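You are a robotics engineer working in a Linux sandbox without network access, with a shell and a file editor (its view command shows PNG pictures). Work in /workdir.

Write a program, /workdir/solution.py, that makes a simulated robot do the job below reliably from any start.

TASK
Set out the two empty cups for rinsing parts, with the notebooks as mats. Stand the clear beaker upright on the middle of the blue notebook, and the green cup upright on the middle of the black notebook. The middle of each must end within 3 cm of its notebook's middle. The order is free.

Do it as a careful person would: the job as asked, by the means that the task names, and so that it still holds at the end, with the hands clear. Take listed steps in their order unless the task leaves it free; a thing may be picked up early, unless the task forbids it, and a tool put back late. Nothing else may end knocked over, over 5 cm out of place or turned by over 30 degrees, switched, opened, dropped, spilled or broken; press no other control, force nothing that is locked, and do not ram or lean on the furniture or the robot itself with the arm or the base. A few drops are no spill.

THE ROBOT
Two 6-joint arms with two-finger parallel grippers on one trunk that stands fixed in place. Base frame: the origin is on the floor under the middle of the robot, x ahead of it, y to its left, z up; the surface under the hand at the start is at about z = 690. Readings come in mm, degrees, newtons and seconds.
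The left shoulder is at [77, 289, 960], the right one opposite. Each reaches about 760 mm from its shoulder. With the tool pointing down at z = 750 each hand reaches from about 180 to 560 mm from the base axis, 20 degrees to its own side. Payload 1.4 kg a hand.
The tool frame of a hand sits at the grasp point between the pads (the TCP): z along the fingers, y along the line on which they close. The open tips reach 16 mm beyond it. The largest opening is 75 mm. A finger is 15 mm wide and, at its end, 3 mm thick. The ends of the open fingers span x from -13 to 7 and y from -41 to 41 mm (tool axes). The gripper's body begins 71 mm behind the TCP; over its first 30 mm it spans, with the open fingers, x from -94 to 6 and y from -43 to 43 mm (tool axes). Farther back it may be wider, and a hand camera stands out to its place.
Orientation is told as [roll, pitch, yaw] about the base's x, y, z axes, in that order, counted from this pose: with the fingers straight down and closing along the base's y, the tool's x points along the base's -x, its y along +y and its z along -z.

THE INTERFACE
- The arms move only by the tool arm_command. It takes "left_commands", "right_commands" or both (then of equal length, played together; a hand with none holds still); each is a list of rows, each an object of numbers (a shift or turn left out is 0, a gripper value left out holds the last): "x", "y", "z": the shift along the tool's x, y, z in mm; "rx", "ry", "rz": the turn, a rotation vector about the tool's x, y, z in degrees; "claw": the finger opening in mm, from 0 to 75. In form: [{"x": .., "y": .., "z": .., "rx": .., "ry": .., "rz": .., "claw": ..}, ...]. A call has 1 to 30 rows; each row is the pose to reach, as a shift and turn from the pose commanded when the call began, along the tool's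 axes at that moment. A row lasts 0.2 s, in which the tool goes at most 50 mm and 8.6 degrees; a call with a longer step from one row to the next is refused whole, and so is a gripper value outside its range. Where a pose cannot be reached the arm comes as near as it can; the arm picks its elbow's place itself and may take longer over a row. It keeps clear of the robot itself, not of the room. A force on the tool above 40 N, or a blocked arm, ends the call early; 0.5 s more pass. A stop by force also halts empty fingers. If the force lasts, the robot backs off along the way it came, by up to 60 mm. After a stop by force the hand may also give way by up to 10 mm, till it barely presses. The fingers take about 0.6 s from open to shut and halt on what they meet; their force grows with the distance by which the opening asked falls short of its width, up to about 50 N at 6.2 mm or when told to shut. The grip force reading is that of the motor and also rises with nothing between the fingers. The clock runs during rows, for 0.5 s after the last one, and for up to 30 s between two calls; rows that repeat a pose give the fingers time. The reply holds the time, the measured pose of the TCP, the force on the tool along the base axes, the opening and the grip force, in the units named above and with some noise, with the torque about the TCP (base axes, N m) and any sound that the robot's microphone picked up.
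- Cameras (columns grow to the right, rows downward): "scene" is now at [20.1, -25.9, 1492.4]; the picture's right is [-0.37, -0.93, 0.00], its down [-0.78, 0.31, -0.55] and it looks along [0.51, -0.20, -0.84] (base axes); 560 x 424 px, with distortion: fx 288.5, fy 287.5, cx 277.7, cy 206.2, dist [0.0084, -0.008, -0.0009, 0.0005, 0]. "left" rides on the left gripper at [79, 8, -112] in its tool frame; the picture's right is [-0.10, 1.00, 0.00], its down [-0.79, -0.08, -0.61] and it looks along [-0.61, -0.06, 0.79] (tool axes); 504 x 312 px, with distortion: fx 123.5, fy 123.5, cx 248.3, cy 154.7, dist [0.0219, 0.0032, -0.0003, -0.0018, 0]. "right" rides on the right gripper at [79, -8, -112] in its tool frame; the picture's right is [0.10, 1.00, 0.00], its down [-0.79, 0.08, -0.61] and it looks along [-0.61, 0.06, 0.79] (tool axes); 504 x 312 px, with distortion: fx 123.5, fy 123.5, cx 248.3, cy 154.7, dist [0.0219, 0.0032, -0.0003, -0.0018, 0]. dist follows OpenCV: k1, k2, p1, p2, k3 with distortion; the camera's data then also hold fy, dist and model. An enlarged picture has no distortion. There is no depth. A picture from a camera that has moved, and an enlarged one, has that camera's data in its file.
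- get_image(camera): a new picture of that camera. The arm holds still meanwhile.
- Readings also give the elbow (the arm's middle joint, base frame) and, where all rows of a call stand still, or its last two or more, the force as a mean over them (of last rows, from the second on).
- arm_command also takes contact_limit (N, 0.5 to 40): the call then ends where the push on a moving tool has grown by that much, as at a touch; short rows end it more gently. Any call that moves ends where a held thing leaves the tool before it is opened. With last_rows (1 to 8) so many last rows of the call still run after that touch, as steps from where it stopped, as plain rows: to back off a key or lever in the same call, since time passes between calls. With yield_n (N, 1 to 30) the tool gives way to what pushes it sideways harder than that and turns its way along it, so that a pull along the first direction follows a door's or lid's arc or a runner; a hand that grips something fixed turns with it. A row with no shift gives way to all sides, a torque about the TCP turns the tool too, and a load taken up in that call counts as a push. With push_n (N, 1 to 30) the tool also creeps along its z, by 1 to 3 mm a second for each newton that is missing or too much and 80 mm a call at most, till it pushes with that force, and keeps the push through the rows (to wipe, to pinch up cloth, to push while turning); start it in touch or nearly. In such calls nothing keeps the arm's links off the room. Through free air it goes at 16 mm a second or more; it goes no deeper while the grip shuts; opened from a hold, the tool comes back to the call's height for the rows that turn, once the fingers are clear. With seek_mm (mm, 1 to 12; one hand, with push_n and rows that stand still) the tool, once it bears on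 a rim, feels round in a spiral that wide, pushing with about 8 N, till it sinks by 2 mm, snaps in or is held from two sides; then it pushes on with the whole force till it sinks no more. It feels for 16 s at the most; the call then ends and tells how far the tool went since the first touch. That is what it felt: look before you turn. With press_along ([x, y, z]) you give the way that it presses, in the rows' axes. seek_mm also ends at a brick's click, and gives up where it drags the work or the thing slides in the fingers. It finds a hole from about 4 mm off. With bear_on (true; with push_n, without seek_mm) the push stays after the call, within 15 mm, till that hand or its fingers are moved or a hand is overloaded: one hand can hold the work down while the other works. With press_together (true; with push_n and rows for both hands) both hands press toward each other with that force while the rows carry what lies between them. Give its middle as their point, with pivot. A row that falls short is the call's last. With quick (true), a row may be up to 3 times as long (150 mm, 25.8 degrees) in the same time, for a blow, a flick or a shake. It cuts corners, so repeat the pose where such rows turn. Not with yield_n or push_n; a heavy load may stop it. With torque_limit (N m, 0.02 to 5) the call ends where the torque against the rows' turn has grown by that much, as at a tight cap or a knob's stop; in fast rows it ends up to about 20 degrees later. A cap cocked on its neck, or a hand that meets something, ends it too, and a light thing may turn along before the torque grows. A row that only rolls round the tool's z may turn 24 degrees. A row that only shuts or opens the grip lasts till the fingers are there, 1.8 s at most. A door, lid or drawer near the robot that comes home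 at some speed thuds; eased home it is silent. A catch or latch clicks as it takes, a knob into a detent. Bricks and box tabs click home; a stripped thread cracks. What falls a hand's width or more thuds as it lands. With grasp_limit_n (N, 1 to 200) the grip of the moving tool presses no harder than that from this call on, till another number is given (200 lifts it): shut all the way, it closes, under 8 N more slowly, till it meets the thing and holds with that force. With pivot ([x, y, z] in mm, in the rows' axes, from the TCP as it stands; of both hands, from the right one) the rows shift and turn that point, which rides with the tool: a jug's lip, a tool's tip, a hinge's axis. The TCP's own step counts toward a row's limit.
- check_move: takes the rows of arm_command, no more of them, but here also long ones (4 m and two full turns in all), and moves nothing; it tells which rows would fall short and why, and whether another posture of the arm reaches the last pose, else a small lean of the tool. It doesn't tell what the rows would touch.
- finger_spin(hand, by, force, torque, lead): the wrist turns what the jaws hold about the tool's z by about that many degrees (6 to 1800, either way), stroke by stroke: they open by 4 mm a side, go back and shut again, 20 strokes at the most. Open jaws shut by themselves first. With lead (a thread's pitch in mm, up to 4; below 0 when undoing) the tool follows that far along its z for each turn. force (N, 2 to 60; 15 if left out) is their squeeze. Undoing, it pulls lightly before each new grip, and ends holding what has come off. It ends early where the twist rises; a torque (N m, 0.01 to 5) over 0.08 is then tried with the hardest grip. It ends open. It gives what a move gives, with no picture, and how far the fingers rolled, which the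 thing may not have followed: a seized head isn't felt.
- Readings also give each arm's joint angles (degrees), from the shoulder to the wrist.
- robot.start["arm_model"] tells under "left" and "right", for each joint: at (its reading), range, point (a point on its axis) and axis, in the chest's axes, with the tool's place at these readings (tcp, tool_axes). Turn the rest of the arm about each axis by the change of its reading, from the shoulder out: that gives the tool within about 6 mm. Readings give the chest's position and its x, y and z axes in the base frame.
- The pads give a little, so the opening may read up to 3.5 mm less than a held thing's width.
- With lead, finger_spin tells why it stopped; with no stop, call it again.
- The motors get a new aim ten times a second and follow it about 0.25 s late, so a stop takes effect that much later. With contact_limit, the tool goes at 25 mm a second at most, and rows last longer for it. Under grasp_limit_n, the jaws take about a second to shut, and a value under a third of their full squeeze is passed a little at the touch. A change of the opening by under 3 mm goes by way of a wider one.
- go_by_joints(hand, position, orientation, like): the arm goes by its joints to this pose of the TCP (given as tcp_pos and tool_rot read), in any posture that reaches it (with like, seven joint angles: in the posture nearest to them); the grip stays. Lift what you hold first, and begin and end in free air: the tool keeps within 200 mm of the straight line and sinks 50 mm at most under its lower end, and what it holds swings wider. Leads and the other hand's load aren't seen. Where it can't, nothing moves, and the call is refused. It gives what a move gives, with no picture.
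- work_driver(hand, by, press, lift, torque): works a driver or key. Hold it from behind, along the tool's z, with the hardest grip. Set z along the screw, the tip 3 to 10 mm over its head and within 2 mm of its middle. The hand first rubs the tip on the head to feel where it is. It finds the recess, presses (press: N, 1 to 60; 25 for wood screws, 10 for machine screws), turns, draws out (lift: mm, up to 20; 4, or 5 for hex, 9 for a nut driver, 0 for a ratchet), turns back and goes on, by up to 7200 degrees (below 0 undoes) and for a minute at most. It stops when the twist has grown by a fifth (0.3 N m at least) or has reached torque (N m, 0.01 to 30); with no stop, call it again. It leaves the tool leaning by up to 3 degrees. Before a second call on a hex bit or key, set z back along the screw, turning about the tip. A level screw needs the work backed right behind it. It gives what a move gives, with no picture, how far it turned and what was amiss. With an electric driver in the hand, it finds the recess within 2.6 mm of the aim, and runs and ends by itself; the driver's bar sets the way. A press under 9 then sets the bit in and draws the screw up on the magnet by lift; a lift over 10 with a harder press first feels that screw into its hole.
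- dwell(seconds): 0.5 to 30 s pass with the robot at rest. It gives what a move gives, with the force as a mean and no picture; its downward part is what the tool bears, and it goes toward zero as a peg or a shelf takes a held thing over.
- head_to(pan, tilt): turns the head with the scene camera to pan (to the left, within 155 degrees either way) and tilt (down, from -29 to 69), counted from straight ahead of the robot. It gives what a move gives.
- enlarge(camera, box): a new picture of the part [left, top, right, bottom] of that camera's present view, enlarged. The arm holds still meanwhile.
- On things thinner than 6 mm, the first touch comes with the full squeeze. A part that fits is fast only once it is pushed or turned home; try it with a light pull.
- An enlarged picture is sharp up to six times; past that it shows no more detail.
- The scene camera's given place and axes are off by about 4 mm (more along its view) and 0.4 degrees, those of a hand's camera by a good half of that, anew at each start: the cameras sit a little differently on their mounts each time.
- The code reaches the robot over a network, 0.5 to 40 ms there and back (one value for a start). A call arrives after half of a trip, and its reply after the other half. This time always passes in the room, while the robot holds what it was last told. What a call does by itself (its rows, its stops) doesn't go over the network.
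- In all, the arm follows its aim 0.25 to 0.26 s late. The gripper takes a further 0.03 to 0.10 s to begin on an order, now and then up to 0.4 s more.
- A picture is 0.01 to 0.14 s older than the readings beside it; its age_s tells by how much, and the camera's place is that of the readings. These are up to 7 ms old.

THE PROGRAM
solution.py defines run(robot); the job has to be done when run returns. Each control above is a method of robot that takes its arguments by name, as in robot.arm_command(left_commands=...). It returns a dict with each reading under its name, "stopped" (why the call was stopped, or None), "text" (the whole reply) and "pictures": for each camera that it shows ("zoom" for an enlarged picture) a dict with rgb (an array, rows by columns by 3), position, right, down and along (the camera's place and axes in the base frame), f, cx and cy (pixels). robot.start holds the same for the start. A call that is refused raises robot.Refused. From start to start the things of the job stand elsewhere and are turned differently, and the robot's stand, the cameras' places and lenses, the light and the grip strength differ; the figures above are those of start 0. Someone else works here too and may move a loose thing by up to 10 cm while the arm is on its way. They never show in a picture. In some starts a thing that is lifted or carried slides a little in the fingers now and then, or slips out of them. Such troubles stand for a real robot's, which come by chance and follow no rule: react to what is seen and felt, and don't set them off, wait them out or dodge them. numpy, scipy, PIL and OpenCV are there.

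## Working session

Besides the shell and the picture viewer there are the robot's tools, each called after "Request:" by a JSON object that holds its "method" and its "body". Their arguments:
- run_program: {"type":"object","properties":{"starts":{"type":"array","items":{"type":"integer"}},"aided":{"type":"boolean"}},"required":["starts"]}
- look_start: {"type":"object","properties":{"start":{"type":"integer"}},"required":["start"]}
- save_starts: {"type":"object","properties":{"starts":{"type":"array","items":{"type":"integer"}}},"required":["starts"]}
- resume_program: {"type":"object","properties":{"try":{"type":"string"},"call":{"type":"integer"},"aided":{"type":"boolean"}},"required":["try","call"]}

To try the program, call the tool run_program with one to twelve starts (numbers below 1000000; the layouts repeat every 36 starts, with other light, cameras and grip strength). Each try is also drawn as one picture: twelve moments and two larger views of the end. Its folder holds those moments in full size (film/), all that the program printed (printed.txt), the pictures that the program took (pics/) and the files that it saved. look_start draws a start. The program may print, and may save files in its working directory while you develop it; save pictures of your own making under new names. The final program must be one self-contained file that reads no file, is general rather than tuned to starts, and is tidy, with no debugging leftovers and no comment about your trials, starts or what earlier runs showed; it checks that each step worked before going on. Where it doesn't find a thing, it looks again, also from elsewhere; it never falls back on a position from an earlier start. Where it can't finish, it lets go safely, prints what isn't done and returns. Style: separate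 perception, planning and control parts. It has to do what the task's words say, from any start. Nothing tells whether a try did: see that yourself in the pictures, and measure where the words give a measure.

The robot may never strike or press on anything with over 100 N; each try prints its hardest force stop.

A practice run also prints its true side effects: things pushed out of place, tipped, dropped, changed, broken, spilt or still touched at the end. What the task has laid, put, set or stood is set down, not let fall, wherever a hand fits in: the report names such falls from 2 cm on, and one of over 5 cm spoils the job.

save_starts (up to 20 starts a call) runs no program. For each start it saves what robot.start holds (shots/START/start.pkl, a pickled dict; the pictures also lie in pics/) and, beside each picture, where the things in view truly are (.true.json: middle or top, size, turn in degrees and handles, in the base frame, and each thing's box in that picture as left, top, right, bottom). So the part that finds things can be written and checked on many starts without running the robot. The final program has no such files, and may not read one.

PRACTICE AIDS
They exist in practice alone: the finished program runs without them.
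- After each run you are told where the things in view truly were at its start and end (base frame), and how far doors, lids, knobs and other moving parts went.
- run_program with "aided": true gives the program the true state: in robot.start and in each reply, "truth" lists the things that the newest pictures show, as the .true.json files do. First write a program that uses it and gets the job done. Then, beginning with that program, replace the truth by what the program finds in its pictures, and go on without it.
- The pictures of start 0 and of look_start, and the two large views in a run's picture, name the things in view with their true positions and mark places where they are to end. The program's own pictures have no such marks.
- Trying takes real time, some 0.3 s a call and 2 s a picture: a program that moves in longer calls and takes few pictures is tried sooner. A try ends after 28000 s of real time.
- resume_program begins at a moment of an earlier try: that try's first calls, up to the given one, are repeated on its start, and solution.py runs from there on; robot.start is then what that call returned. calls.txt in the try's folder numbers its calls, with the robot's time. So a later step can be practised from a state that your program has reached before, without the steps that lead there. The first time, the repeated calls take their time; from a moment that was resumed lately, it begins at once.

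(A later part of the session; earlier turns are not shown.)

Request:
{"method": "run_program", "body": {"starts": [1012,1013,1014,1015,1016,1017,1018,1019,1020,1021,1022,1023]}}

```text
start 1012: the program ran to its end; ended at 145 s after 139 calls; force stops 0; side effects: none; picture: runs/019_start1012/film.png
truly, at the start (base frame, mm): lab beaker middle [337.0, -207.0, 737.0], turned 175.0 degrees; log book middle [647.0, -350.0, 696.0], turned -11.0 degrees; scrap cup middle [390.0, -89.0, 728.0], turned -110.0 degrees; notebook middle [659.0, -32.0, 696.0], turned -141.0 degrees; rinse bottle cap middle [450.0, -514.0, 819.0], turned -90.0 degrees; rinse bottle middle [450.0, -514.0, 758.0], turned -90.0 degrees
truly, at the end (base frame, mm): lab beaker middle [654.0, -343.0, 750.0], turned 155.0 degrees; log book middle [647.0, -350.0, 696.0], turned -11.0 degrees; scrap cup middle [662.0, -25.0, 741.0], turned -78.0 degrees; notebook middle [659.0, -32.0, 696.0], turned -141.0 degrees; rinse bottle cap middle [450.0, -514.0, 819.0], turned -90.0 degrees; rinse bottle middle [450.0, -514.0, 758.0], turned -90.0 degrees; teaching panel stop button middle [506.0, 670.0, 772.0], slid to 0.0 (shut 0.0, open 5.0); teaching panel middle [447.0, 772.0, 730.0], turned -86.0 degrees
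truly, parts that move: teaching panel stop button slides from 0 (shut) to 5 (open) mm: 0 at the start, 0 to 0 on the way, 0 at the end; spare teaching panel stop button slides from 0 (shut) to 5 (open) mm: 0 at the start, 0 to 0 on the way, 0 at the end
green cup: it is not where it was seen
Done: the clear beaker stands 7 mm from the blue notebook's middle.
Done: the green cup stands 9 mm from the black notebook's middle.

start 1013: the program ran to its end; ended at 137 s after 130 calls; force stops 0; side effects: none; picture: runs/019_start1013/film.png
truly, at the start (base frame, mm): lab beaker middle [360.0, -265.0, 737.0], turned 58.0 degrees; log book middle [664.0, -179.0, 696.0], turned -118.0 degrees; scrap cup middle [348.0, -69.0, 728.0], turned 5.0 degrees; notebook middle [594.0, 200.0, 696.0], turned -21.0 degrees; rinse bottle cap middle [400.0, -437.0, 819.0], turned -90.0 degrees; rinse bottle middle [400.0, -437.0, 758.0], turned -90.0 degrees
truly, at the end (base frame, mm): lab beaker middle [651.0, -179.0, 750.0], turned 70.0 degrees; log book middle [664.0, -179.0, 696.0], turned -118.0 degrees; scrap cup middle [603.0, 202.0, 741.0], turned 24.0 degrees; notebook middle [594.0, 200.0, 696.0], turned -21.0 degrees; rinse bottle cap middle [400.0, -437.0, 819.0], turned -90.0 degrees; rinse bottle middle [400.0, -437.0, 758.0], turned -90.0 degrees; teaching panel stop button middle [457.0, 720.0, 772.0], slid to 0.0 (shut 0.0, open 5.0); teaching panel middle [397.0, 822.0, 730.0], turned -86.0 degrees
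truly, parts that move: teaching panel stop button slides from 0 (shut) to 5 (open) mm: 0 at the start, 0 to 0 on the way, 0 at the end; spare teaching panel stop button slides from 0 (shut) to 5 (open) mm: 0 at the start, 0 to 0 on the way, 0 at the end
Done: the clear beaker stands 10 mm from the blue notebook's middle.
Done: the green cup stands 7 mm from the black notebook's middle.

start 1014: the program ran to its end; ended at 120 s after 113 calls; force stops 0; side effects: none; picture: runs/019_start1014/film.png
truly, at the start (base frame, mm): lab beaker middle [438.0, -98.0, 737.0], turned 102.0 degrees; log book middle [619.0, -133.0, 696.0], turned 91.0 degrees; scrap cup middle [353.0, 169.0, 728.0], turned 109.0 degrees; notebook middle [619.0, 93.0, 696.0], turned -19.0 degrees; rinse bottle cap middle [385.0, -370.0, 819.0], turned -90.0 degrees; rinse bottle middle [385.0, -370.0, 758.0], turned -90.0 degrees
truly, at the end (base frame, mm): lab beaker middle [624.0, -122.0, 750.0], turned 89.0 degrees; log book middle [619.0, -133.0, 696.0], turned 91.0 degrees; scrap cup middle [624.0, 99.0, 741.0], turned 111.0 degrees; notebook middle [619.0, 93.0, 696.0], turned -19.0 degrees; rinse bottle cap middle [385.0, -370.0, 819.0], turned -90.0 degrees; rinse bottle middle [385.0, -370.0, 758.0], turned -90.0 degrees; teaching panel stop button middle [507.0, 670.0, 772.0], slid to 0.0 (shut 0.0, open 5.0); teaching panel middle [447.0, 772.0, 730.0], turned -86.0 degrees
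truly, parts that move: teaching panel stop button slides from 0 (shut) to 5 (open) mm: 0 at the start, 0 to 0 on the way, 0 at the end; spare teaching panel stop button slides from 0 (shut) to 5 (open) mm: 0 at the start, 0 to 0 on the way, 0 at the end
Done: the clear beaker stands 11 mm from the blue notebook's middle.
Done: the green cup stands 5 mm from the black notebook's middle.

start 1015: the program ran to its end; ended at 148 s after 135 calls; force stops 0; side effects: none; picture: runs/019_start1015/film.png
truly, at the start (base frame, mm): lab beaker middle [330.0, -51.0, 737.0], turned -45.0 degrees; log book middle [654.0, -110.0, 696.0], turned -110.0 degrees; scrap cup middle [335.0, 164.0, 728.0], turned 117.0 degrees; notebook middle [579.0, 142.0, 696.0], turned -21.0 degrees; rinse bottle cap middle [400.0, -380.0, 819.0], turned -90.0 degrees; rinse bottle middle [400.0, -380.0, 758.0], turned -90.0 degrees
truly, at the end (base frame, mm): lab beaker middle [645.0, -112.0, 750.0], turned -61.0 degrees; log book middle [654.0, -110.0, 696.0], turned -110.0 degrees; scrap cup middle [580.0, 136.0, 741.0], turned 149.0 degrees; notebook middle [579.0, 142.0, 696.0], turned -21.0 degrees; rinse bottle cap middle [400.0, -380.0, 819.0], turned -90.0 degrees; rinse bottle middle [400.0, -380.0, 758.0], turned -90.0 degrees; teaching panel stop button middle [457.0, 720.0, 772.0], slid to 0.0 (shut 0.0, open 5.0); teaching panel middle [397.0, 822.0, 730.0], turned -86.0 degrees
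truly, parts that move: teaching panel stop button slides from 0 (shut) to 5 (open) mm: 0 at the start, 0 to 0 on the way, 0 at the end; spare teaching panel stop button slides from 0 (shut) to 5 (open) mm: 0 at the start, 0 to 0 on the way, 0 at the end
clear beaker: it is not where it was seen
Done: the clear beaker stands 5 mm from the blue notebook's middle.
Done: the green cup stands 6 mm from the black notebook's middle.

start 1016: the program ran to its end; ended at 134 s after 120 calls; force stops 0; side effects: none; picture: runs/019_start1016/film.png
truly, at the start (base frame, mm): lab beaker middle [361.0, -214.0, 737.0], turned -97.0 degrees; log book middle [527.0, -194.0, 696.0], turned 180.0 degrees; scrap cup middle [445.0, 104.0, 728.0], turned 65.0 degrees; notebook middle [618.0, 112.0, 696.0], turned 163.0 degrees; rinse bottle cap middle [400.0, -441.0, 819.0], turned -90.0 degrees; rinse bottle middle [400.0, -441.0, 758.0], turned -90.0 degrees
truly, at the end (base frame, mm): lab beaker middle [523.0, -183.0, 750.0], turned -114.0 degrees; log book middle [527.0, -194.0, 696.0], turned 180.0 degrees; scrap cup middle [626.0, 112.0, 741.0], turned 103.0 degrees; notebook middle [618.0, 112.0, 696.0], turned 163.0 degrees; rinse bottle cap middle [400.0, -441.0, 819.0], turned -90.0 degrees; rinse bottle middle [400.0, -441.0, 758.0], turned -90.0 degrees; teaching panel stop button middle [457.0, 670.0, 772.0], slid to 0.0 (shut 0.0, open 5.0); teaching panel middle [397.0, 772.0, 730.0], turned -86.0 degrees
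truly, parts that move: teaching panel stop button slides from 0 (shut) to 5 (open) mm: 0 at the start, 0 to 0 on the way, 0 at the end; spare teaching panel stop button slides from 0 (shut) to 5 (open) mm: 0 at the start, 0 to 0 on the way, 0 at the end
clear beaker: it is not where it was seen
Done: the clear beaker stands 7 mm from the blue notebook's middle.
Done: the green cup stands 9 mm from the black notebook's middle.

start 1017: the program ran to its end; ended at 182 s after 165 calls; force stops 0; side effects: none; picture: runs/019_start1017/film.png
truly, at the start (base frame, mm): lab beaker middle [394.0, -47.0, 737.0], turned -180.0 degrees; log book middle [491.0, -274.0, 696.0], turned -84.0 degrees; scrap cup middle [395.0, 81.0, 728.0], turned -60.0 degrees; notebook middle [612.0, 150.0, 696.0], turned -25.0 degrees; rinse bottle cap middle [450.0, -420.0, 819.0], turned -90.0 degrees; rinse bottle middle [450.0, -420.0, 758.0], turned -90.0 degrees
truly, at the end (base frame, mm): lab beaker middle [494.0, -274.0, 750.0], turned 172.0 degrees; log book middle [491.0, -274.0, 696.0], turned -84.0 degrees; scrap cup middle [617.0, 144.0, 741.0], turned -72.0 degrees; notebook middle [612.0, 150.0, 696.0], turned -25.0 degrees; rinse bottle cap middle [450.0, -420.0, 819.0], turned -90.0 degrees; rinse bottle middle [450.0, -420.0, 758.0], turned -90.0 degrees; teaching panel stop button middle [507.0, 670.0, 772.0], slid to 0.0 (shut 0.0, open 5.0); teaching panel middle [447.0, 772.0, 730.0], turned -86.0 degrees
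truly, parts that move: teaching panel stop button slides from 0 (shut) to 5 (open) mm: 0 at the start, 0 to 0 on the way, 0 at the end; spare teaching panel stop button slides from 0 (shut) to 5 (open) mm: 0 at the start, 0 to 0 on the way, 0 at the end
green cup: it is not where it was seen
clear beaker: it has slid down in the fingers
Done: the clear beaker stands 4 mm from the blue notebook's middle.
Done: the green cup stands 8 mm from the black notebook's middle.

start 1018: the program ran to its end; ended at 157 s after 145 calls; force stops 0; side effects: none; picture: runs/019_start1018/film.png
truly, at the start (base frame, mm): lab beaker middle [423.0, 101.0, 737.0], turned -111.0 degrees; log book middle [639.0, -129.0, 696.0], turned 109.0 degrees; scrap cup middle [391.0, 302.0, 728.0], turned -51.0 degrees; notebook middle [639.0, 287.0, 696.0], turned 171.0 degrees; rinse bottle cap middle [450.0, -291.0, 819.0], turned -90.0 degrees; rinse bottle middle [450.0, -291.0, 758.0], turned -90.0 degrees
truly, at the end (base frame, mm): lab beaker middle [640.0, -122.0, 750.0], turned -144.0 degrees; log book middle [639.0, -129.0, 696.0], turned 109.0 degrees; scrap cup middle [634.0, 292.0, 741.0], turned -88.0 degrees; notebook middle [639.0, 287.0, 696.0], turned 171.0 degrees; rinse bottle cap middle [450.0, -291.0, 819.0], turned -90.0 degrees; teaching panel stop button middle [507.0, 670.0, 772.0], slid to 0.0 (shut 0.0, open 5.0); rinse bottle middle [450.0, -291.0, 758.0], turned -90.0 degrees; teaching panel middle [447.0, 772.0, 730.0], turned -86.0 degrees
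truly, parts that move: teaching panel stop button slides from 0 (shut) to 5 (open) mm: 0 at the start, 0 to 0 on the way, 0 at the end; spare teaching panel stop button slides from 0 (shut) to 5 (open) mm: 0 at the start, 0 to 0 on the way, 0 at the end
clear beaker: it is not where it was seen
Done: the clear beaker stands 3 mm from the blue notebook's middle.
Done: the green cup stands 6 mm from the black notebook's middle.

start 1019: the program ran to its end; ended at 120 s after 112 calls; force stops 0; side effects: none; picture: runs/019_start1019/film.png
truly, at the start (base frame, mm): lab beaker middle [365.0, -193.0, 737.0], turned 159.0 degrees; log book middle [625.0, -242.0, 696.0], turned -68.0 degrees; scrap cup middle [345.0, 85.0, 728.0], turned -123.0 degrees; notebook middle [544.0, 114.0, 696.0], turned 59.0 degrees; rinse bottle cap middle [400.0, -404.0, 819.0], turned -90.0 degrees; rinse bottle middle [400.0, -404.0, 758.0], turned -90.0 degrees
truly, at the end (base frame, mm): lab beaker middle [629.0, -248.0, 750.0], turned 144.0 degrees; log book middle [625.0, -242.0, 696.0], turned -68.0 degrees; scrap cup middle [550.0, 108.0, 741.0], turned -97.0 degrees; notebook middle [544.0, 114.0, 696.0], turned 59.0 degrees; rinse bottle cap middle [400.0, -404.0, 819.0], turned -90.0 degrees; rinse bottle middle [400.0, -404.0, 758.0], turned -90.0 degrees; teaching panel stop button middle [457.0, 670.0, 772.0], slid to 0.0 (shut 0.0, open 5.0); teaching panel middle [397.0, 772.0, 730.0], turned -86.0 degrees
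truly, parts that move: teaching panel stop button slides from 0 (shut) to 5 (open) mm: 0 at the start, 0 to 0 on the way, 0 at the end; spare teaching panel stop button slides from 0 (shut) to 5 (open) mm: 0 at the start, 0 to 0 on the way, 0 at the end
Done: the clear beaker stands 6 mm from the blue notebook's middle.
Done: the green cup stands 9 mm from the black notebook's middle.

start 1020: the program ran to its end; ended at 163 s after 155 calls; force stops 0; side effects: none; picture: runs/019_start1020/film.png
truly, at the start (base frame, mm): lab beaker middle [284.0, -142.0, 737.0], turned 5.0 degrees; log book middle [512.0, -337.0, 696.0], turned 84.0 degrees; scrap cup middle [399.0, -129.0, 728.0], turned 98.0 degrees; notebook middle [604.0, -98.0, 696.0], turned -29.0 degrees; rinse bottle cap middle [400.0, -551.0, 819.0], turned -90.0 degrees; rinse bottle middle [400.0, -551.0, 758.0], turned -90.0 degrees
truly, at the end (base frame, mm): lab beaker middle [514.0, -332.0, 750.0], turned -14.0 degrees; log book middle [512.0, -337.0, 696.0], turned 84.0 degrees; scrap cup middle [612.0, -100.0, 741.0], turned 41.0 degrees; notebook middle [604.0, -98.0, 696.0], turned -29.0 degrees; rinse bottle cap middle [400.0, -551.0, 819.0], turned -90.0 degrees; rinse bottle middle [400.0, -551.0, 758.0], turned -90.0 degrees; teaching panel stop button middle [457.0, 670.0, 772.0], slid to 0.0 (shut 0.0, open 5.0); teaching panel middle [397.0, 772.0, 730.0], turned -86.0 degrees
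truly, parts that move: teaching panel stop button slides from 0 (shut) to 5 (open) mm: 0 at the start, 0 to 0 on the way, 0 at the end; spare teaching panel stop button slides from 0 (shut) to 5 (open) mm: 0 at the start, 0 to 0 on the way, 0 at the end
clear beaker: it has slid down in the fingers
Done: the clear beaker stands 5 mm from the blue notebook's middle.
Done: the green cup stands 8 mm from the black notebook's middle.

start 1021: the program ran to its end; ended at 126 s after 120 calls; force stops 0; side effects: none; picture: runs/019_start1021/film.png
truly, at the start (base frame, mm): lab beaker middle [507.0, -185.0, 737.0], turned -21.0 degrees; log book middle [730.0, -249.0, 696.0], turned -36.0 degrees; scrap cup middle [424.0, 85.0, 728.0], turned 117.0 degrees; notebook middle [670.0, 19.0, 696.0], turned 98.0 degrees; rinse bottle cap middle [450.0, -454.0, 819.0], turned -90.0 degrees; rinse bottle middle [450.0, -454.0, 758.0], turned -90.0 degrees
truly, at the end (base frame, mm): lab beaker middle [733.0, -247.0, 750.0], turned -45.0 degrees; log book middle [730.0, -249.0, 696.0], turned -36.0 degrees; scrap cup middle [668.0, 13.0, 741.0], turned 88.0 degrees; notebook middle [670.0, 19.0, 696.0], turned 98.0 degrees; rinse bottle cap middle [450.0, -454.0, 819.0], turned -90.0 degrees; rinse bottle middle [450.0, -454.0, 758.0], turned -90.0 degrees; teaching panel stop button middle [507.0, 620.0, 772.0], slid to 0.0 (shut 0.0, open 5.0); teaching panel middle [447.0, 722.0, 730.0], turned -86.0 degrees
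truly, parts that move: teaching panel stop button slides from 0 (shut) to 5 (open) mm: 0 at the start, 0 to 0 on the way, 0 at the end; spare teaching panel stop button slides from 0 (shut) to 5 (open) mm: 0 at the start, 0 to 0 on the way, 0 at the end
Done: the clear beaker stands 3 mm from the blue notebook's middle.
Done: the green cup stands 8 mm from the black notebook's middle.

start 1022: the program ran to its end; ended at 146 s after 135 calls; force stops 0; side effects: none; picture: runs/019_start1022/film.png
truly, at the start (base frame, mm): lab beaker middle [395.0, -142.0, 737.0], turned 167.0 degrees; log book middle [690.0, -175.0, 696.0], turned 7.0 degrees; scrap cup middle [424.0, 12.0, 728.0], turned 56.0 degrees; notebook middle [670.0, 113.0, 696.0], turned 145.0 degrees; rinse bottle cap middle [500.0, -430.0, 819.0], turned -90.0 degrees; rinse bottle middle [500.0, -430.0, 758.0], turned -90.0 degrees
truly, at the end (base frame, mm): lab beaker middle [688.0, -171.0, 750.0], turned 172.0 degrees; log book middle [690.0, -175.0, 696.0], turned 7.0 degrees; scrap cup middle [674.0, 109.0, 741.0], turned 103.0 degrees; notebook middle [670.0, 113.0, 696.0], turned 145.0 degrees; rinse bottle cap middle [500.0, -430.0, 819.0], turned -90.0 degrees; rinse bottle middle [500.0, -430.0, 758.0], turned -90.0 degrees; teaching panel stop button middle [557.0, 670.0, 772.0], slid to 0.0 (shut 0.0, open 5.0); teaching panel middle [497.0, 772.0, 730.0], turned -86.0 degrees
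truly, parts that move: teaching panel stop button slides from 0 (shut) to 5 (open) mm: 0 at the start, 0 to 0 on the way, 0 at the end; spare teaching panel stop button slides from 0 (shut) to 5 (open) mm: 0 at the start, 0 to 0 on the way, 0 at the end
clear beaker: it may have been moved
Done: the clear beaker stands 8 mm from the blue notebook's middle.
Done: the green cup stands 7 mm from the black notebook's middle.

start 1023: the program ran to its end; ended at 148 s after 134 calls; force stops 0; side effects: none; picture: runs/019_start1023/film.png
truly, at the start (base frame, mm): lab beaker middle [399.0, -2.0, 737.0], turned -157.0 degrees; log book middle [627.0, -176.0, 696.0], turned -67.0 degrees; scrap cup middle [399.0, 259.0, 728.0], turned -38.0 degrees; notebook middle [613.0, 105.0, 696.0], turned -5.0 degrees; rinse bottle cap middle [450.0, -319.0, 819.0], turned -90.0 degrees; rinse bottle middle [450.0, -319.0, 758.0], turned -90.0 degrees
truly, at the end (base frame, mm): lab beaker middle [629.0, -165.0, 750.0], turned 160.0 degrees; log book middle [627.0, -176.0, 696.0], turned -67.0 degrees; scrap cup middle [623.0, 107.0, 741.0], turned -33.0 degrees; notebook middle [613.0, 105.0, 696.0], turned -5.0 degrees; rinse bottle cap middle [450.0, -319.0, 819.0], turned -90.0 degrees; teaching panel stop button middle [506.0, 620.0, 772.0], slid to 0.0 (shut 0.0, open 5.0); rinse bottle middle [450.0, -319.0, 758.0], turned -90.0 degrees; teaching panel middle [447.0, 722.0, 730.0], turned -86.0 degrees
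truly, parts that move: teaching panel stop button slides from 0 (shut) to 5 (open) mm: 0 at the start, 0 to 0 on the way, 0 at the end; spare teaching panel stop button slides from 0 (shut) to 5 (open) mm: 0 at the start, 0 to 0 on the way, 0 at the end
clear beaker: it is not where it was seen
Done: the clear beaker stands 14 mm from the blue notebook's middle.
Done: the green cup stands 8 mm from the black notebook's middle.
```

Request:
{"method": "run_program", "body": {"starts": [1024,1025,1026,1027,1028,1029,1030,1031,1032,1033,1034,1035]}}

```text
start 1024: the program ran to its end; ended at 129 s after 112 calls; force stops 0; side effects: none; picture: runs/020_start1024/film.png
truly, at the start (base frame, mm): lab beaker middle [367.0, 115.0, 737.0], turned 67.0 degrees; log book middle [607.0, 30.0, 696.0], turned -86.0 degrees; scrap cup middle [354.0, 230.0, 728.0], turned 113.0 degrees; notebook middle [526.0, 245.0, 696.0], turned 4.0 degrees; rinse bottle cap middle [400.0, -201.0, 819.0], turned -90.0 degrees; rinse bottle middle [400.0, -201.0, 758.0], turned -90.0 degrees
truly, at the end (base frame, mm): lab beaker middle [597.0, 13.0, 750.0], turned 73.0 degrees; log book middle [607.0, 30.0, 696.0], turned -86.0 degrees; scrap cup middle [526.0, 235.0, 741.0], turned 126.0 degrees; notebook middle [526.0, 245.0, 696.0], turned 4.0 degrees; teaching panel stop button middle [457.0, 720.0, 772.0], slid to 0.0 (shut 0.0, open 5.0); rinse bottle cap middle [400.0, -201.0, 819.0], turned -90.0 degrees; rinse bottle middle [400.0, -201.0, 758.0], turned -90.0 degrees; teaching panel middle [397.0, 822.0, 730.0], turned -86.0 degrees
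truly, parts that move: teaching panel stop button slides from 0 (shut) to 5 (open) mm: 0 at the start, 0 to 0 on the way, 0 at the end; spare teaching panel stop button slides from 0 (shut) to 5 (open) mm: 0 at the start, 0 to 0 on the way, 0 at the end
Done: the clear beaker stands 15 mm from the blue notebook's middle.
Done: the green cup stands 13 mm from the black notebook's middle.

start 1025: the program ran to its end; ended at 130 s after 113 calls; force stops 0; side effects: none; picture: runs/020_start1025/film.png
truly, at the start (base frame, mm): lab beaker middle [313.0, -35.0, 737.0], turned -16.0 degrees; log book middle [517.0, -10.0, 696.0], turned 167.0 degrees; scrap cup middle [308.0, 352.0, 728.0], turned -18.0 degrees; notebook middle [601.0, 290.0, 696.0], turned 156.0 degrees; rinse bottle cap middle [400.0, -217.0, 819.0], turned -90.0 degrees; rinse bottle middle [400.0, -217.0, 758.0], turned -90.0 degrees
truly, at the end (base frame, mm): lab beaker middle [507.0, -4.0, 750.0], turned -44.0 degrees; log book middle [517.0, -10.0, 696.0], turned 167.0 degrees; scrap cup middle [605.0, 287.0, 741.0], turned -2.0 degrees; notebook middle [601.0, 290.0, 696.0], turned 156.0 degrees; teaching panel stop button middle [457.0, 670.0, 772.0], slid to 0.0 (shut 0.0, open 5.0); rinse bottle cap middle [400.0, -217.0, 819.0], turned -90.0 degrees; teaching panel middle [397.0, 772.0, 730.0], turned -86.0 degrees; rinse bottle middle [400.0, -217.0, 758.0], turned -90.0 degrees
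truly, parts that move: teaching panel stop button slides from 0 (shut) to 5 (open) mm: 0 at the start, 0 to 0 on the way, 0 at the end; spare teaching panel stop button slides from 0 (shut) to 5 (open) mm: 0 at the start, 0 to 0 on the way, 0 at the end; robot stop box button slides from 0 (shut) to 5 (open) mm: 0 at the start, 0 to 0 on the way, 0 at the end
Done: the clear beaker stands 5 mm from the blue notebook's middle.
Done: the green cup stands 7 mm from the black notebook's middle.

start 1026: the program ran to its end; ended at 158 s after 138 calls; force stops 0; side effects: none; picture: runs/020_start1026/film.png
truly, at the start (base frame, mm): lab beaker middle [355.0, 18.0, 737.0], turned -12.0 degrees; log book middle [657.0, -111.0, 696.0], turned -137.0 degrees; scrap cup middle [441.0, 183.0, 728.0], turned 69.0 degrees; notebook middle [640.0, 303.0, 696.0], turned 15.0 degrees; rinse bottle cap middle [487.0, -320.0, 819.0], turned -90.0 degrees; rinse bottle middle [487.0, -320.0, 758.0], turned -90.0 degrees
truly, at the end (base frame, mm): lab beaker middle [644.0, -101.0, 750.0], turned -48.0 degrees; log book middle [657.0, -111.0, 696.0], turned -137.0 degrees; scrap cup middle [641.0, 294.0, 741.0], turned 112.0 degrees; notebook middle [640.0, 303.0, 696.0], turned 15.0 degrees; rinse bottle cap middle [487.0, -320.0, 819.0], turned -90.0 degrees; teaching panel stop button middle [457.0, 720.0, 772.0], slid to 0.0 (shut 0.0, open 5.0); rinse bottle middle [487.0, -320.0, 758.0], turned -90.0 degrees; teaching panel middle [397.0, 822.0, 730.0], turned -86.0 degrees
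truly, parts that move: teaching panel stop button slides from 0 (shut) to 5 (open) mm: 0 at the start, 0 to 0 on the way, 0 at the end; spare teaching panel stop button slides from 0 (shut) to 5 (open) mm: 0 at the start, 0 to 0 on the way, 0 at the end; robot stop box button slides from 0 (shut) to 5 (open) mm: 0 at the start, 0 to 0 on the way, 0 at the end
clear beaker: it is not where it was seen
Done: the clear beaker stands 13 mm from the blue notebook's middle.
Done: the green cup stands 10 mm from the black notebook's middle.

start 1027: the program ran to its end; ended at 157 s after 136 calls; force stops 0; side effects: none; picture: runs/020_start1027/film.png
truly, at the start (base frame, mm): lab beaker middle [323.0, -49.0, 737.0], turned 175.0 degrees; log book middle [577.0, -210.0, 696.0], turned 146.0 degrees; scrap cup middle [391.0, 124.0, 728.0], turned 118.0 degrees; notebook middle [619.0, 90.0, 696.0], turned 48.0 degrees; rinse bottle cap middle [400.0, -410.0, 819.0], turned -90.0 degrees; rinse bottle middle [400.0, -410.0, 758.0], turned -90.0 degrees
truly, at the end (base frame, mm): lab beaker middle [586.0, -222.0, 750.0], turned 139.0 degrees; log book middle [577.0, -210.0, 696.0], turned 146.0 degrees; scrap cup middle [623.0, 88.0, 741.0], turned 91.0 degrees; notebook middle [619.0, 90.0, 696.0], turned 48.0 degrees; rinse bottle cap middle [400.0, -410.0, 819.0], turned -90.0 degrees; rinse bottle middle [400.0, -410.0, 758.0], turned -90.0 degrees; teaching panel stop button middle [456.0, 670.0, 772.0], slid to 0.0 (shut 0.0, open 5.0); teaching panel middle [397.0, 772.0, 730.0], turned -86.0 degrees
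truly, parts that move: teaching panel stop button slides from 0 (shut) to 5 (open) mm: 0 at the start, 0 to 0 on the way, 0 at the end; spare teaching panel stop button slides from 0 (shut) to 5 (open) mm: 0 at the start, 0 to 0 on the way, 0 at the end
green cup: it is not where it was seen
Done: the clear beaker stands 16 mm from the blue notebook's middle.
Done: the green cup stands 2 mm from the black notebook's middle.

start 1028: the program ran to its end; ended at 128 s after 113 calls; force stops 0; side effects: none; picture: runs/020_start1028/film.png
truly, at the start (base frame, mm): lab beaker middle [424.0, -57.0, 737.0], turned -147.0 degrees; log book middle [601.0, -62.0, 696.0], turned -84.0 degrees; scrap cup middle [429.0, 334.0, 728.0], turned -119.0 degrees; notebook middle [684.0, 331.0, 696.0], turned 148.0 degrees; rinse bottle cap middle [450.0, -256.0, 819.0], turned -90.0 degrees; rinse bottle middle [450.0, -256.0, 758.0], turned -90.0 degrees
truly, at the end (base frame, mm): lab beaker middle [602.0, -58.0, 750.0], turned -145.0 degrees; log book middle [601.0, -62.0, 696.0], turned -84.0 degrees; scrap cup middle [686.0, 334.0, 741.0], turned -88.0 degrees; notebook middle [684.0, 331.0, 696.0], turned 148.0 degrees; rinse bottle cap middle [450.0, -256.0, 819.0], turned -90.0 degrees; teaching panel stop button middle [507.0, 670.0, 772.0], slid to 0.0 (shut 0.0, open 5.0); rinse bottle middle [450.0, -256.0, 758.0], turned -90.0 degrees; teaching panel middle [447.0, 772.0, 730.0], turned -86.0 degrees
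truly, parts that move: teaching panel stop button slides from 0 (shut) to 5 (open) mm: 0 at the start, 0 to 0 on the way, 0 at the end; spare teaching panel stop button slides from 0 (shut) to 5 (open) mm: 0 at the start, 0 to 0 on the way, 0 at the end; robot stop box button slides from 0 (shut) to 5 (open) mm: 0 at the start, 0 to 0 on the way, 0 at the end
Done: the clear beaker stands 6 mm from the blue notebook's middle.
Done: the green cup stands 4 mm from the black notebook's middle.

start 1029: the program ran to its end; ended at 130 s after 114 calls; force stops 0; side effects: none; picture: runs/020_start1029/film.png
truly, at the start (base frame, mm): lab beaker middle [398.0, -248.0, 737.0], turned -93.0 degrees; log book middle [617.0, -184.0, 696.0], turned -142.0 degrees; scrap cup middle [394.0, 138.0, 728.0], turned 4.0 degrees; notebook middle [594.0, 138.0, 696.0], turned -23.0 degrees; rinse bottle cap middle [419.0, -420.0, 819.0], turned -90.0 degrees; rinse bottle middle [419.0, -420.0, 758.0], turned -90.0 degrees
truly, at the end (base frame, mm): lab beaker middle [619.0, -187.0, 750.0], turned -114.0 degrees; log book middle [617.0, -184.0, 696.0], turned -142.0 degrees; scrap cup middle [596.0, 128.0, 741.0], turned 31.0 degrees; notebook middle [594.0, 138.0, 696.0], turned -23.0 degrees; rinse bottle cap middle [419.0, -420.0, 819.0], turned -90.0 degrees; rinse bottle middle [419.0, -420.0, 758.0], turned -90.0 degrees; teaching panel stop button middle [507.0, 620.0, 772.0], slid to 0.0 (shut 0.0, open 5.0); teaching panel middle [447.0, 722.0, 730.0], turned -86.0 degrees
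truly, parts that move: teaching panel stop button slides from 0 (shut) to 5 (open) mm: 0 at the start, 0 to 0 on the way, 0 at the end; spare teaching panel stop button slides from 0 (shut) to 5 (open) mm: 0 at the start, 0 to 0 on the way, 0 at the end
Done: the clear beaker stands 4 mm from the blue notebook's middle.
Done: the green cup stands 8 mm from the black notebook's middle.

start 1030: the program ran to its end; ended at 159 s after 136 calls; force stops 0; side effects: none; picture: runs/020_start1030/film.png
truly, at the start (base frame, mm): lab beaker middle [354.0, -139.0, 737.0], turned -109.0 degrees; log book middle [576.0, -231.0, 696.0], turned 179.0 degrees; scrap cup middle [343.0, 25.0, 728.0], turned -36.0 degrees; notebook middle [636.0, 25.0, 696.0], turned 151.0 degrees; rinse bottle cap middle [400.0, -479.0, 819.0], turned -90.0 degrees; rinse bottle middle [400.0, -479.0, 758.0], turned -90.0 degrees
truly, at the end (base frame, mm): lab beaker middle [573.0, -225.0, 750.0], turned -131.0 degrees; log book middle [576.0, -231.0, 696.0], turned 179.0 degrees; scrap cup middle [635.0, 21.0, 741.0], turned -55.0 degrees; notebook middle [636.0, 25.0, 696.0], turned 151.0 degrees; rinse bottle cap middle [400.0, -479.0, 819.0], turned -90.0 degrees; rinse bottle middle [400.0, -479.0, 758.0], turned -90.0 degrees; teaching panel middle [397.0, 822.0, 730.0], turned -86.0 degrees
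truly, parts that move: teaching panel stop button slides from 0 (shut) to 5 (open) mm: 0 at the start, 0 to 0 on the way, 0 at the end; spare teaching panel stop button slides from 0 (shut) to 5 (open) mm: 0 at the start, 0 to 0 on the way, 0 at the end
green cup: it may have been moved
Done: the clear beaker stands 3 mm from the blue notebook's middle.
Done: the green cup stands 7 mm from the black notebook's middle.

start 1031: the program ran to its end; ended at 140 s after 127 calls; force stops 0; side effects: none; picture: runs/020_start1031/film.png
truly, at the start (base frame, mm): lab beaker middle [397.0, 80.0, 737.0], turned -40.0 degrees; log book middle [709.0, 134.0, 696.0], turned 48.0 degrees; scrap cup middle [396.0, 217.0, 728.0], turned 120.0 degrees; notebook middle [720.0, 410.0, 696.0], turned 138.0 degrees; rinse bottle cap middle [500.0, -182.0, 819.0], turned -90.0 degrees; rinse bottle middle [500.0, -182.0, 758.0], turned -90.0 degrees; teaching panel stop button middle [556.0, 720.0, 772.0], slid to 0.0 (shut 0.0, open 5.0)
truly, at the end (base frame, mm): lab beaker middle [711.0, 123.0, 750.0], turned -28.0 degrees; log book middle [709.0, 134.0, 696.0], turned 48.0 degrees; scrap cup middle [721.0, 401.0, 741.0], turned 162.0 degrees; notebook middle [720.0, 410.0, 696.0], turned 138.0 degrees; teaching panel stop button middle [556.0, 720.0, 772.0], slid to 0.0 (shut 0.0, open 5.0); rinse bottle cap middle [500.0, -182.0, 819.0], turned -90.0 degrees
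truly, parts that move: teaching panel stop button slides from 0 (shut) to 5 (open) mm: 0 at the start, 0 to 0 on the way, 0 at the end; robot stop box button slides from 0 (shut) to 5 (open) mm: 0 at the start, 0 to 0 on the way, 0 at the end; spare teaching panel stop button slides from 0 (shut) to 5 (open) mm: 0 at the start, 0 to 0 on the way, 0 at the end
Done: the clear beaker stands 17 mm from the blue notebook's middle.
Done: the green cup stands 12 mm from the black notebook's middle.

start 1032: the program ran to its end; ended at 134 s after 121 calls; force stops 0; side effects: none; picture: runs/020_start1032/film.png
truly, at the start (base frame, mm): lab beaker middle [382.0, 78.0, 737.0], turned -51.0 degrees; log book middle [565.0, -51.0, 696.0], turned 23.0 degrees; scrap cup middle [482.0, 363.0, 728.0], turned 57.0 degrees; notebook middle [676.0, 183.0, 696.0], turned -95.0 degrees; rinse bottle cap middle [450.0, -230.0, 819.0], turned -90.0 degrees; rinse bottle middle [450.0, -230.0, 758.0], turned -90.0 degrees
truly, at the end (base frame, mm): lab beaker middle [568.0, -39.0, 750.0], turned -84.0 degrees; log book middle [565.0, -51.0, 696.0], turned 23.0 degrees; scrap cup middle [677.0, 186.0, 741.0], turned 56.0 degrees; notebook middle [676.0, 183.0, 696.0], turned -95.0 degrees; teaching panel stop button middle [507.0, 670.0, 772.0], slid to 0.0 (shut 0.0, open 5.0); rinse bottle cap middle [450.0, -230.0, 819.0], turned -90.0 degrees; rinse bottle middle [450.0, -230.0, 758.0], turned -90.0 degrees; teaching panel middle [447.0, 772.0, 730.0], turned -86.0 degrees
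truly, parts that move: teaching panel stop button slides from 0 (shut) to 5 (open) mm: 0 at the start, 0 to 0 on the way, 0 at the end; spare teaching panel stop button slides from 0 (shut) to 5 (open) mm: 0 at the start, 0 to 0 on the way, 0 at the end
Done: the clear beaker stands 8 mm from the blue notebook's middle.
Done: the green cup stands 5 mm from the black notebook's middle.

start 1033: the program ran to its end; ended at 131 s after 114 calls; force stops 0; side effects: none; picture: runs/020_start1033/film.png
truly, at the start (base frame, mm): lab beaker middle [395.0, -1.0, 737.0], turned -107.0 degrees; log book middle [572.0, -129.0, 696.0], turned 152.0 degrees; scrap cup middle [383.0, 236.0, 728.0], turned -77.0 degrees; notebook middle [612.0, 307.0, 696.0], turned -175.0 degrees; rinse bottle cap middle [388.0, -320.0, 819.0], turned -90.0 degrees; rinse bottle middle [388.0, -320.0, 758.0], turned -90.0 degrees
truly, at the end (base frame, mm): lab beaker middle [570.0, -119.0, 750.0], turned -142.0 degrees; log book middle [572.0, -129.0, 696.0], turned 152.0 degrees; scrap cup middle [615.0, 306.0, 741.0], turned -101.0 degrees; notebook middle [612.0, 307.0, 696.0], turned -175.0 degrees; rinse bottle cap middle [388.0, -320.0, 819.0], turned -90.0 degrees; rinse bottle middle [388.0, -320.0, 758.0], turned -90.0 degrees; teaching panel stop button middle [507.0, 720.0, 772.0], slid to 0.0 (shut 0.0, open 5.0); teaching panel middle [447.0, 822.0, 730.0], turned -86.0 degrees
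truly, parts that move: teaching panel stop button slides from 0 (shut) to 5 (open) mm: 0 at the start, 0 to 0 on the way, 0 at the end; spare teaching panel stop button slides from 0 (shut) to 5 (open) mm: 0 at the start, 0 to 0 on the way, 0 at the end
Done: the clear beaker stands 8 mm from the blue notebook's middle.
Done: the green cup stands 6 mm from the black notebook's middle.

start 1034: the program ran to its end; ended at 157 s after 137 calls; force stops 0; side effects: none; picture: runs/020_start1034/film.png
truly, at the start (base frame, mm): lab beaker middle [374.0, -204.0, 737.0], turned 115.0 degrees; log book middle [665.0, -192.0, 696.0], turned -34.0 degrees; scrap cup middle [348.0, 168.0, 728.0], turned 2.0 degrees; notebook middle [695.0, 42.0, 696.0], turned 95.0 degrees; rinse bottle cap middle [450.0, -357.0, 819.0], turned -90.0 degrees; rinse bottle middle [450.0, -357.0, 758.0], turned -90.0 degrees
truly, at the end (base frame, mm): lab beaker middle [667.0, -186.0, 750.0], turned 123.0 degrees; log book middle [665.0, -192.0, 696.0], turned -34.0 degrees; scrap cup middle [693.0, 47.0, 741.0], turned 28.0 degrees; notebook middle [695.0, 42.0, 696.0], turned 95.0 degrees; rinse bottle cap middle [450.0, -357.0, 819.0], turned -90.0 degrees; rinse bottle middle [450.0, -357.0, 758.0], turned -90.0 degrees; teaching panel stop button middle [507.0, 620.0, 772.0], slid to 0.0 (shut 0.0, open 5.0); teaching panel middle [447.0, 722.0, 730.0], turned -86.0 degrees
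truly, parts that move: teaching panel stop button slides from 0 (shut) to 5 (open) mm: 0 at the start, 0 to 0 on the way, 0 at the end; spare teaching panel stop button slides from 0 (shut) to 5 (open) mm: 0 at the start, 0 to 0 on the way, 0 at the end
clear beaker: it is not where it was seen
Done: the clear beaker stands 8 mm from the blue notebook's middle.
Done: the green cup stands 2 mm from the black notebook's middle.

start 1035: the program ran to its end; ended at 163 s after 140 calls; force stops 0; side effects: none; picture: runs/020_start1035/film.png
truly, at the start (base frame, mm): lab beaker middle [364.0, 27.0, 737.0], turned 128.0 degrees; log book middle [695.0, -107.0, 696.0], turned -115.0 degrees; scrap cup middle [430.0, 262.0, 728.0], turned -126.0 degrees; notebook middle [634.0, 362.0, 696.0], turned 142.0 degrees; rinse bottle cap middle [450.0, -233.0, 819.0], turned -90.0 degrees; rinse bottle middle [450.0, -233.0, 758.0], turned -90.0 degrees
truly, at the end (base frame, mm): lab beaker middle [687.0, -108.0, 750.0], turned 117.0 degrees; log book middle [695.0, -107.0, 696.0], turned -115.0 degrees; scrap cup middle [642.0, 353.0, 741.0], turned -115.0 degrees; notebook middle [634.0, 362.0, 696.0], turned 142.0 degrees; teaching panel stop button middle [507.0, 670.0, 772.0], slid to 0.0 (shut 0.0, open 5.0); rinse bottle cap middle [450.0, -233.0, 819.0], turned -90.0 degrees; rinse bottle middle [450.0, -233.0, 758.0], turned -90.0 degrees; teaching panel middle [447.0, 772.0, 730.0], turned -86.0 degrees
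truly, parts that move: teaching panel stop button slides from 0 (shut) to 5 (open) mm: 0 at the start, 0 to 0 on the way, 0 at the end; spare teaching panel stop button slides from 0 (shut) to 5 (open) mm: 0 at the start, 0 to 0 on the way, 0 at the end; robot stop box button slides from 0 (shut) to 5 (open) mm: 0 at the start, 0 to 0 on the way, 0 at the end
green cup: it is not where it was seen
Done: the clear beaker stands 8 mm from the blue notebook's middle.
Done: the green cup stands 13 mm from the black notebook's middle.
```

```bash
cd /workdir && cmp solution.py runs/020_start1035/solution.py && cmp solution.py runs/019_start1012/solution.py && echo same; echo "slid:" $(grep -l "slid down" runs/019_*/printed.txt runs/020_*/printed.txt | wc -l) "moved:" $(grep -l "not where\|been moved" runs/019_*/printed.txt runs/020_*/printed.txt | wc -l); cat runs/019_*/printed.txt runs/020_*/printed.txt | grep -v "^Done\|^truly\|^start" | sort | uniq -c; grep -n -i "trial\|start [0-9]\|debug\|TODO\|earlier run" solution.py
```

```text
same
slid: 2 moved: 12
      2 clear beaker: it has slid down in the fingers
      6 clear beaker: it is not where it was seen
      1 clear beaker: it may have been moved
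      4 green cup: it is not where it was seen
      1 green cup: it may have been moved
```

View /workdir/runs/020_start1024/film.png

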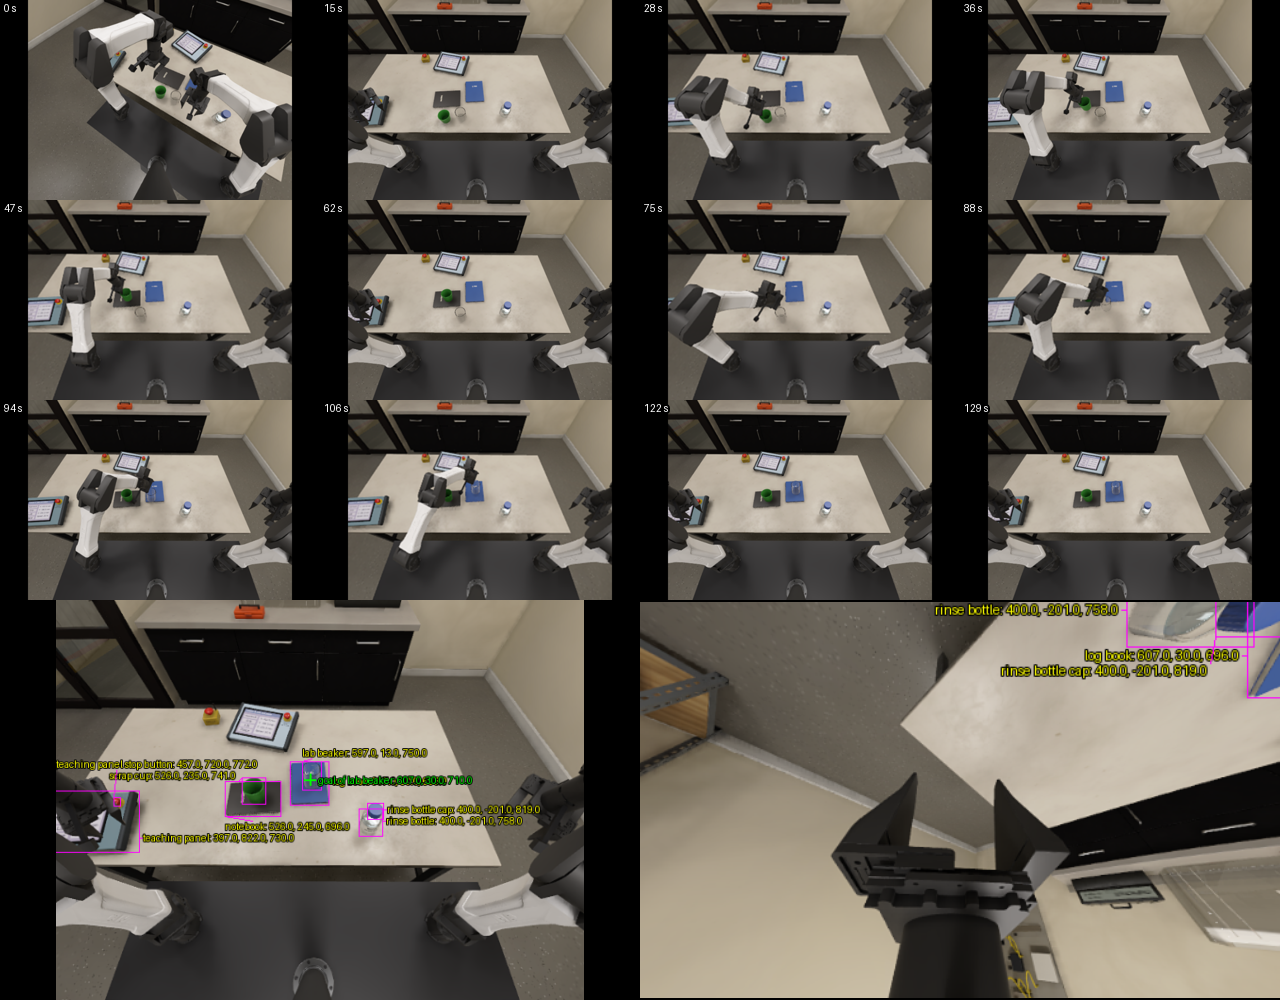

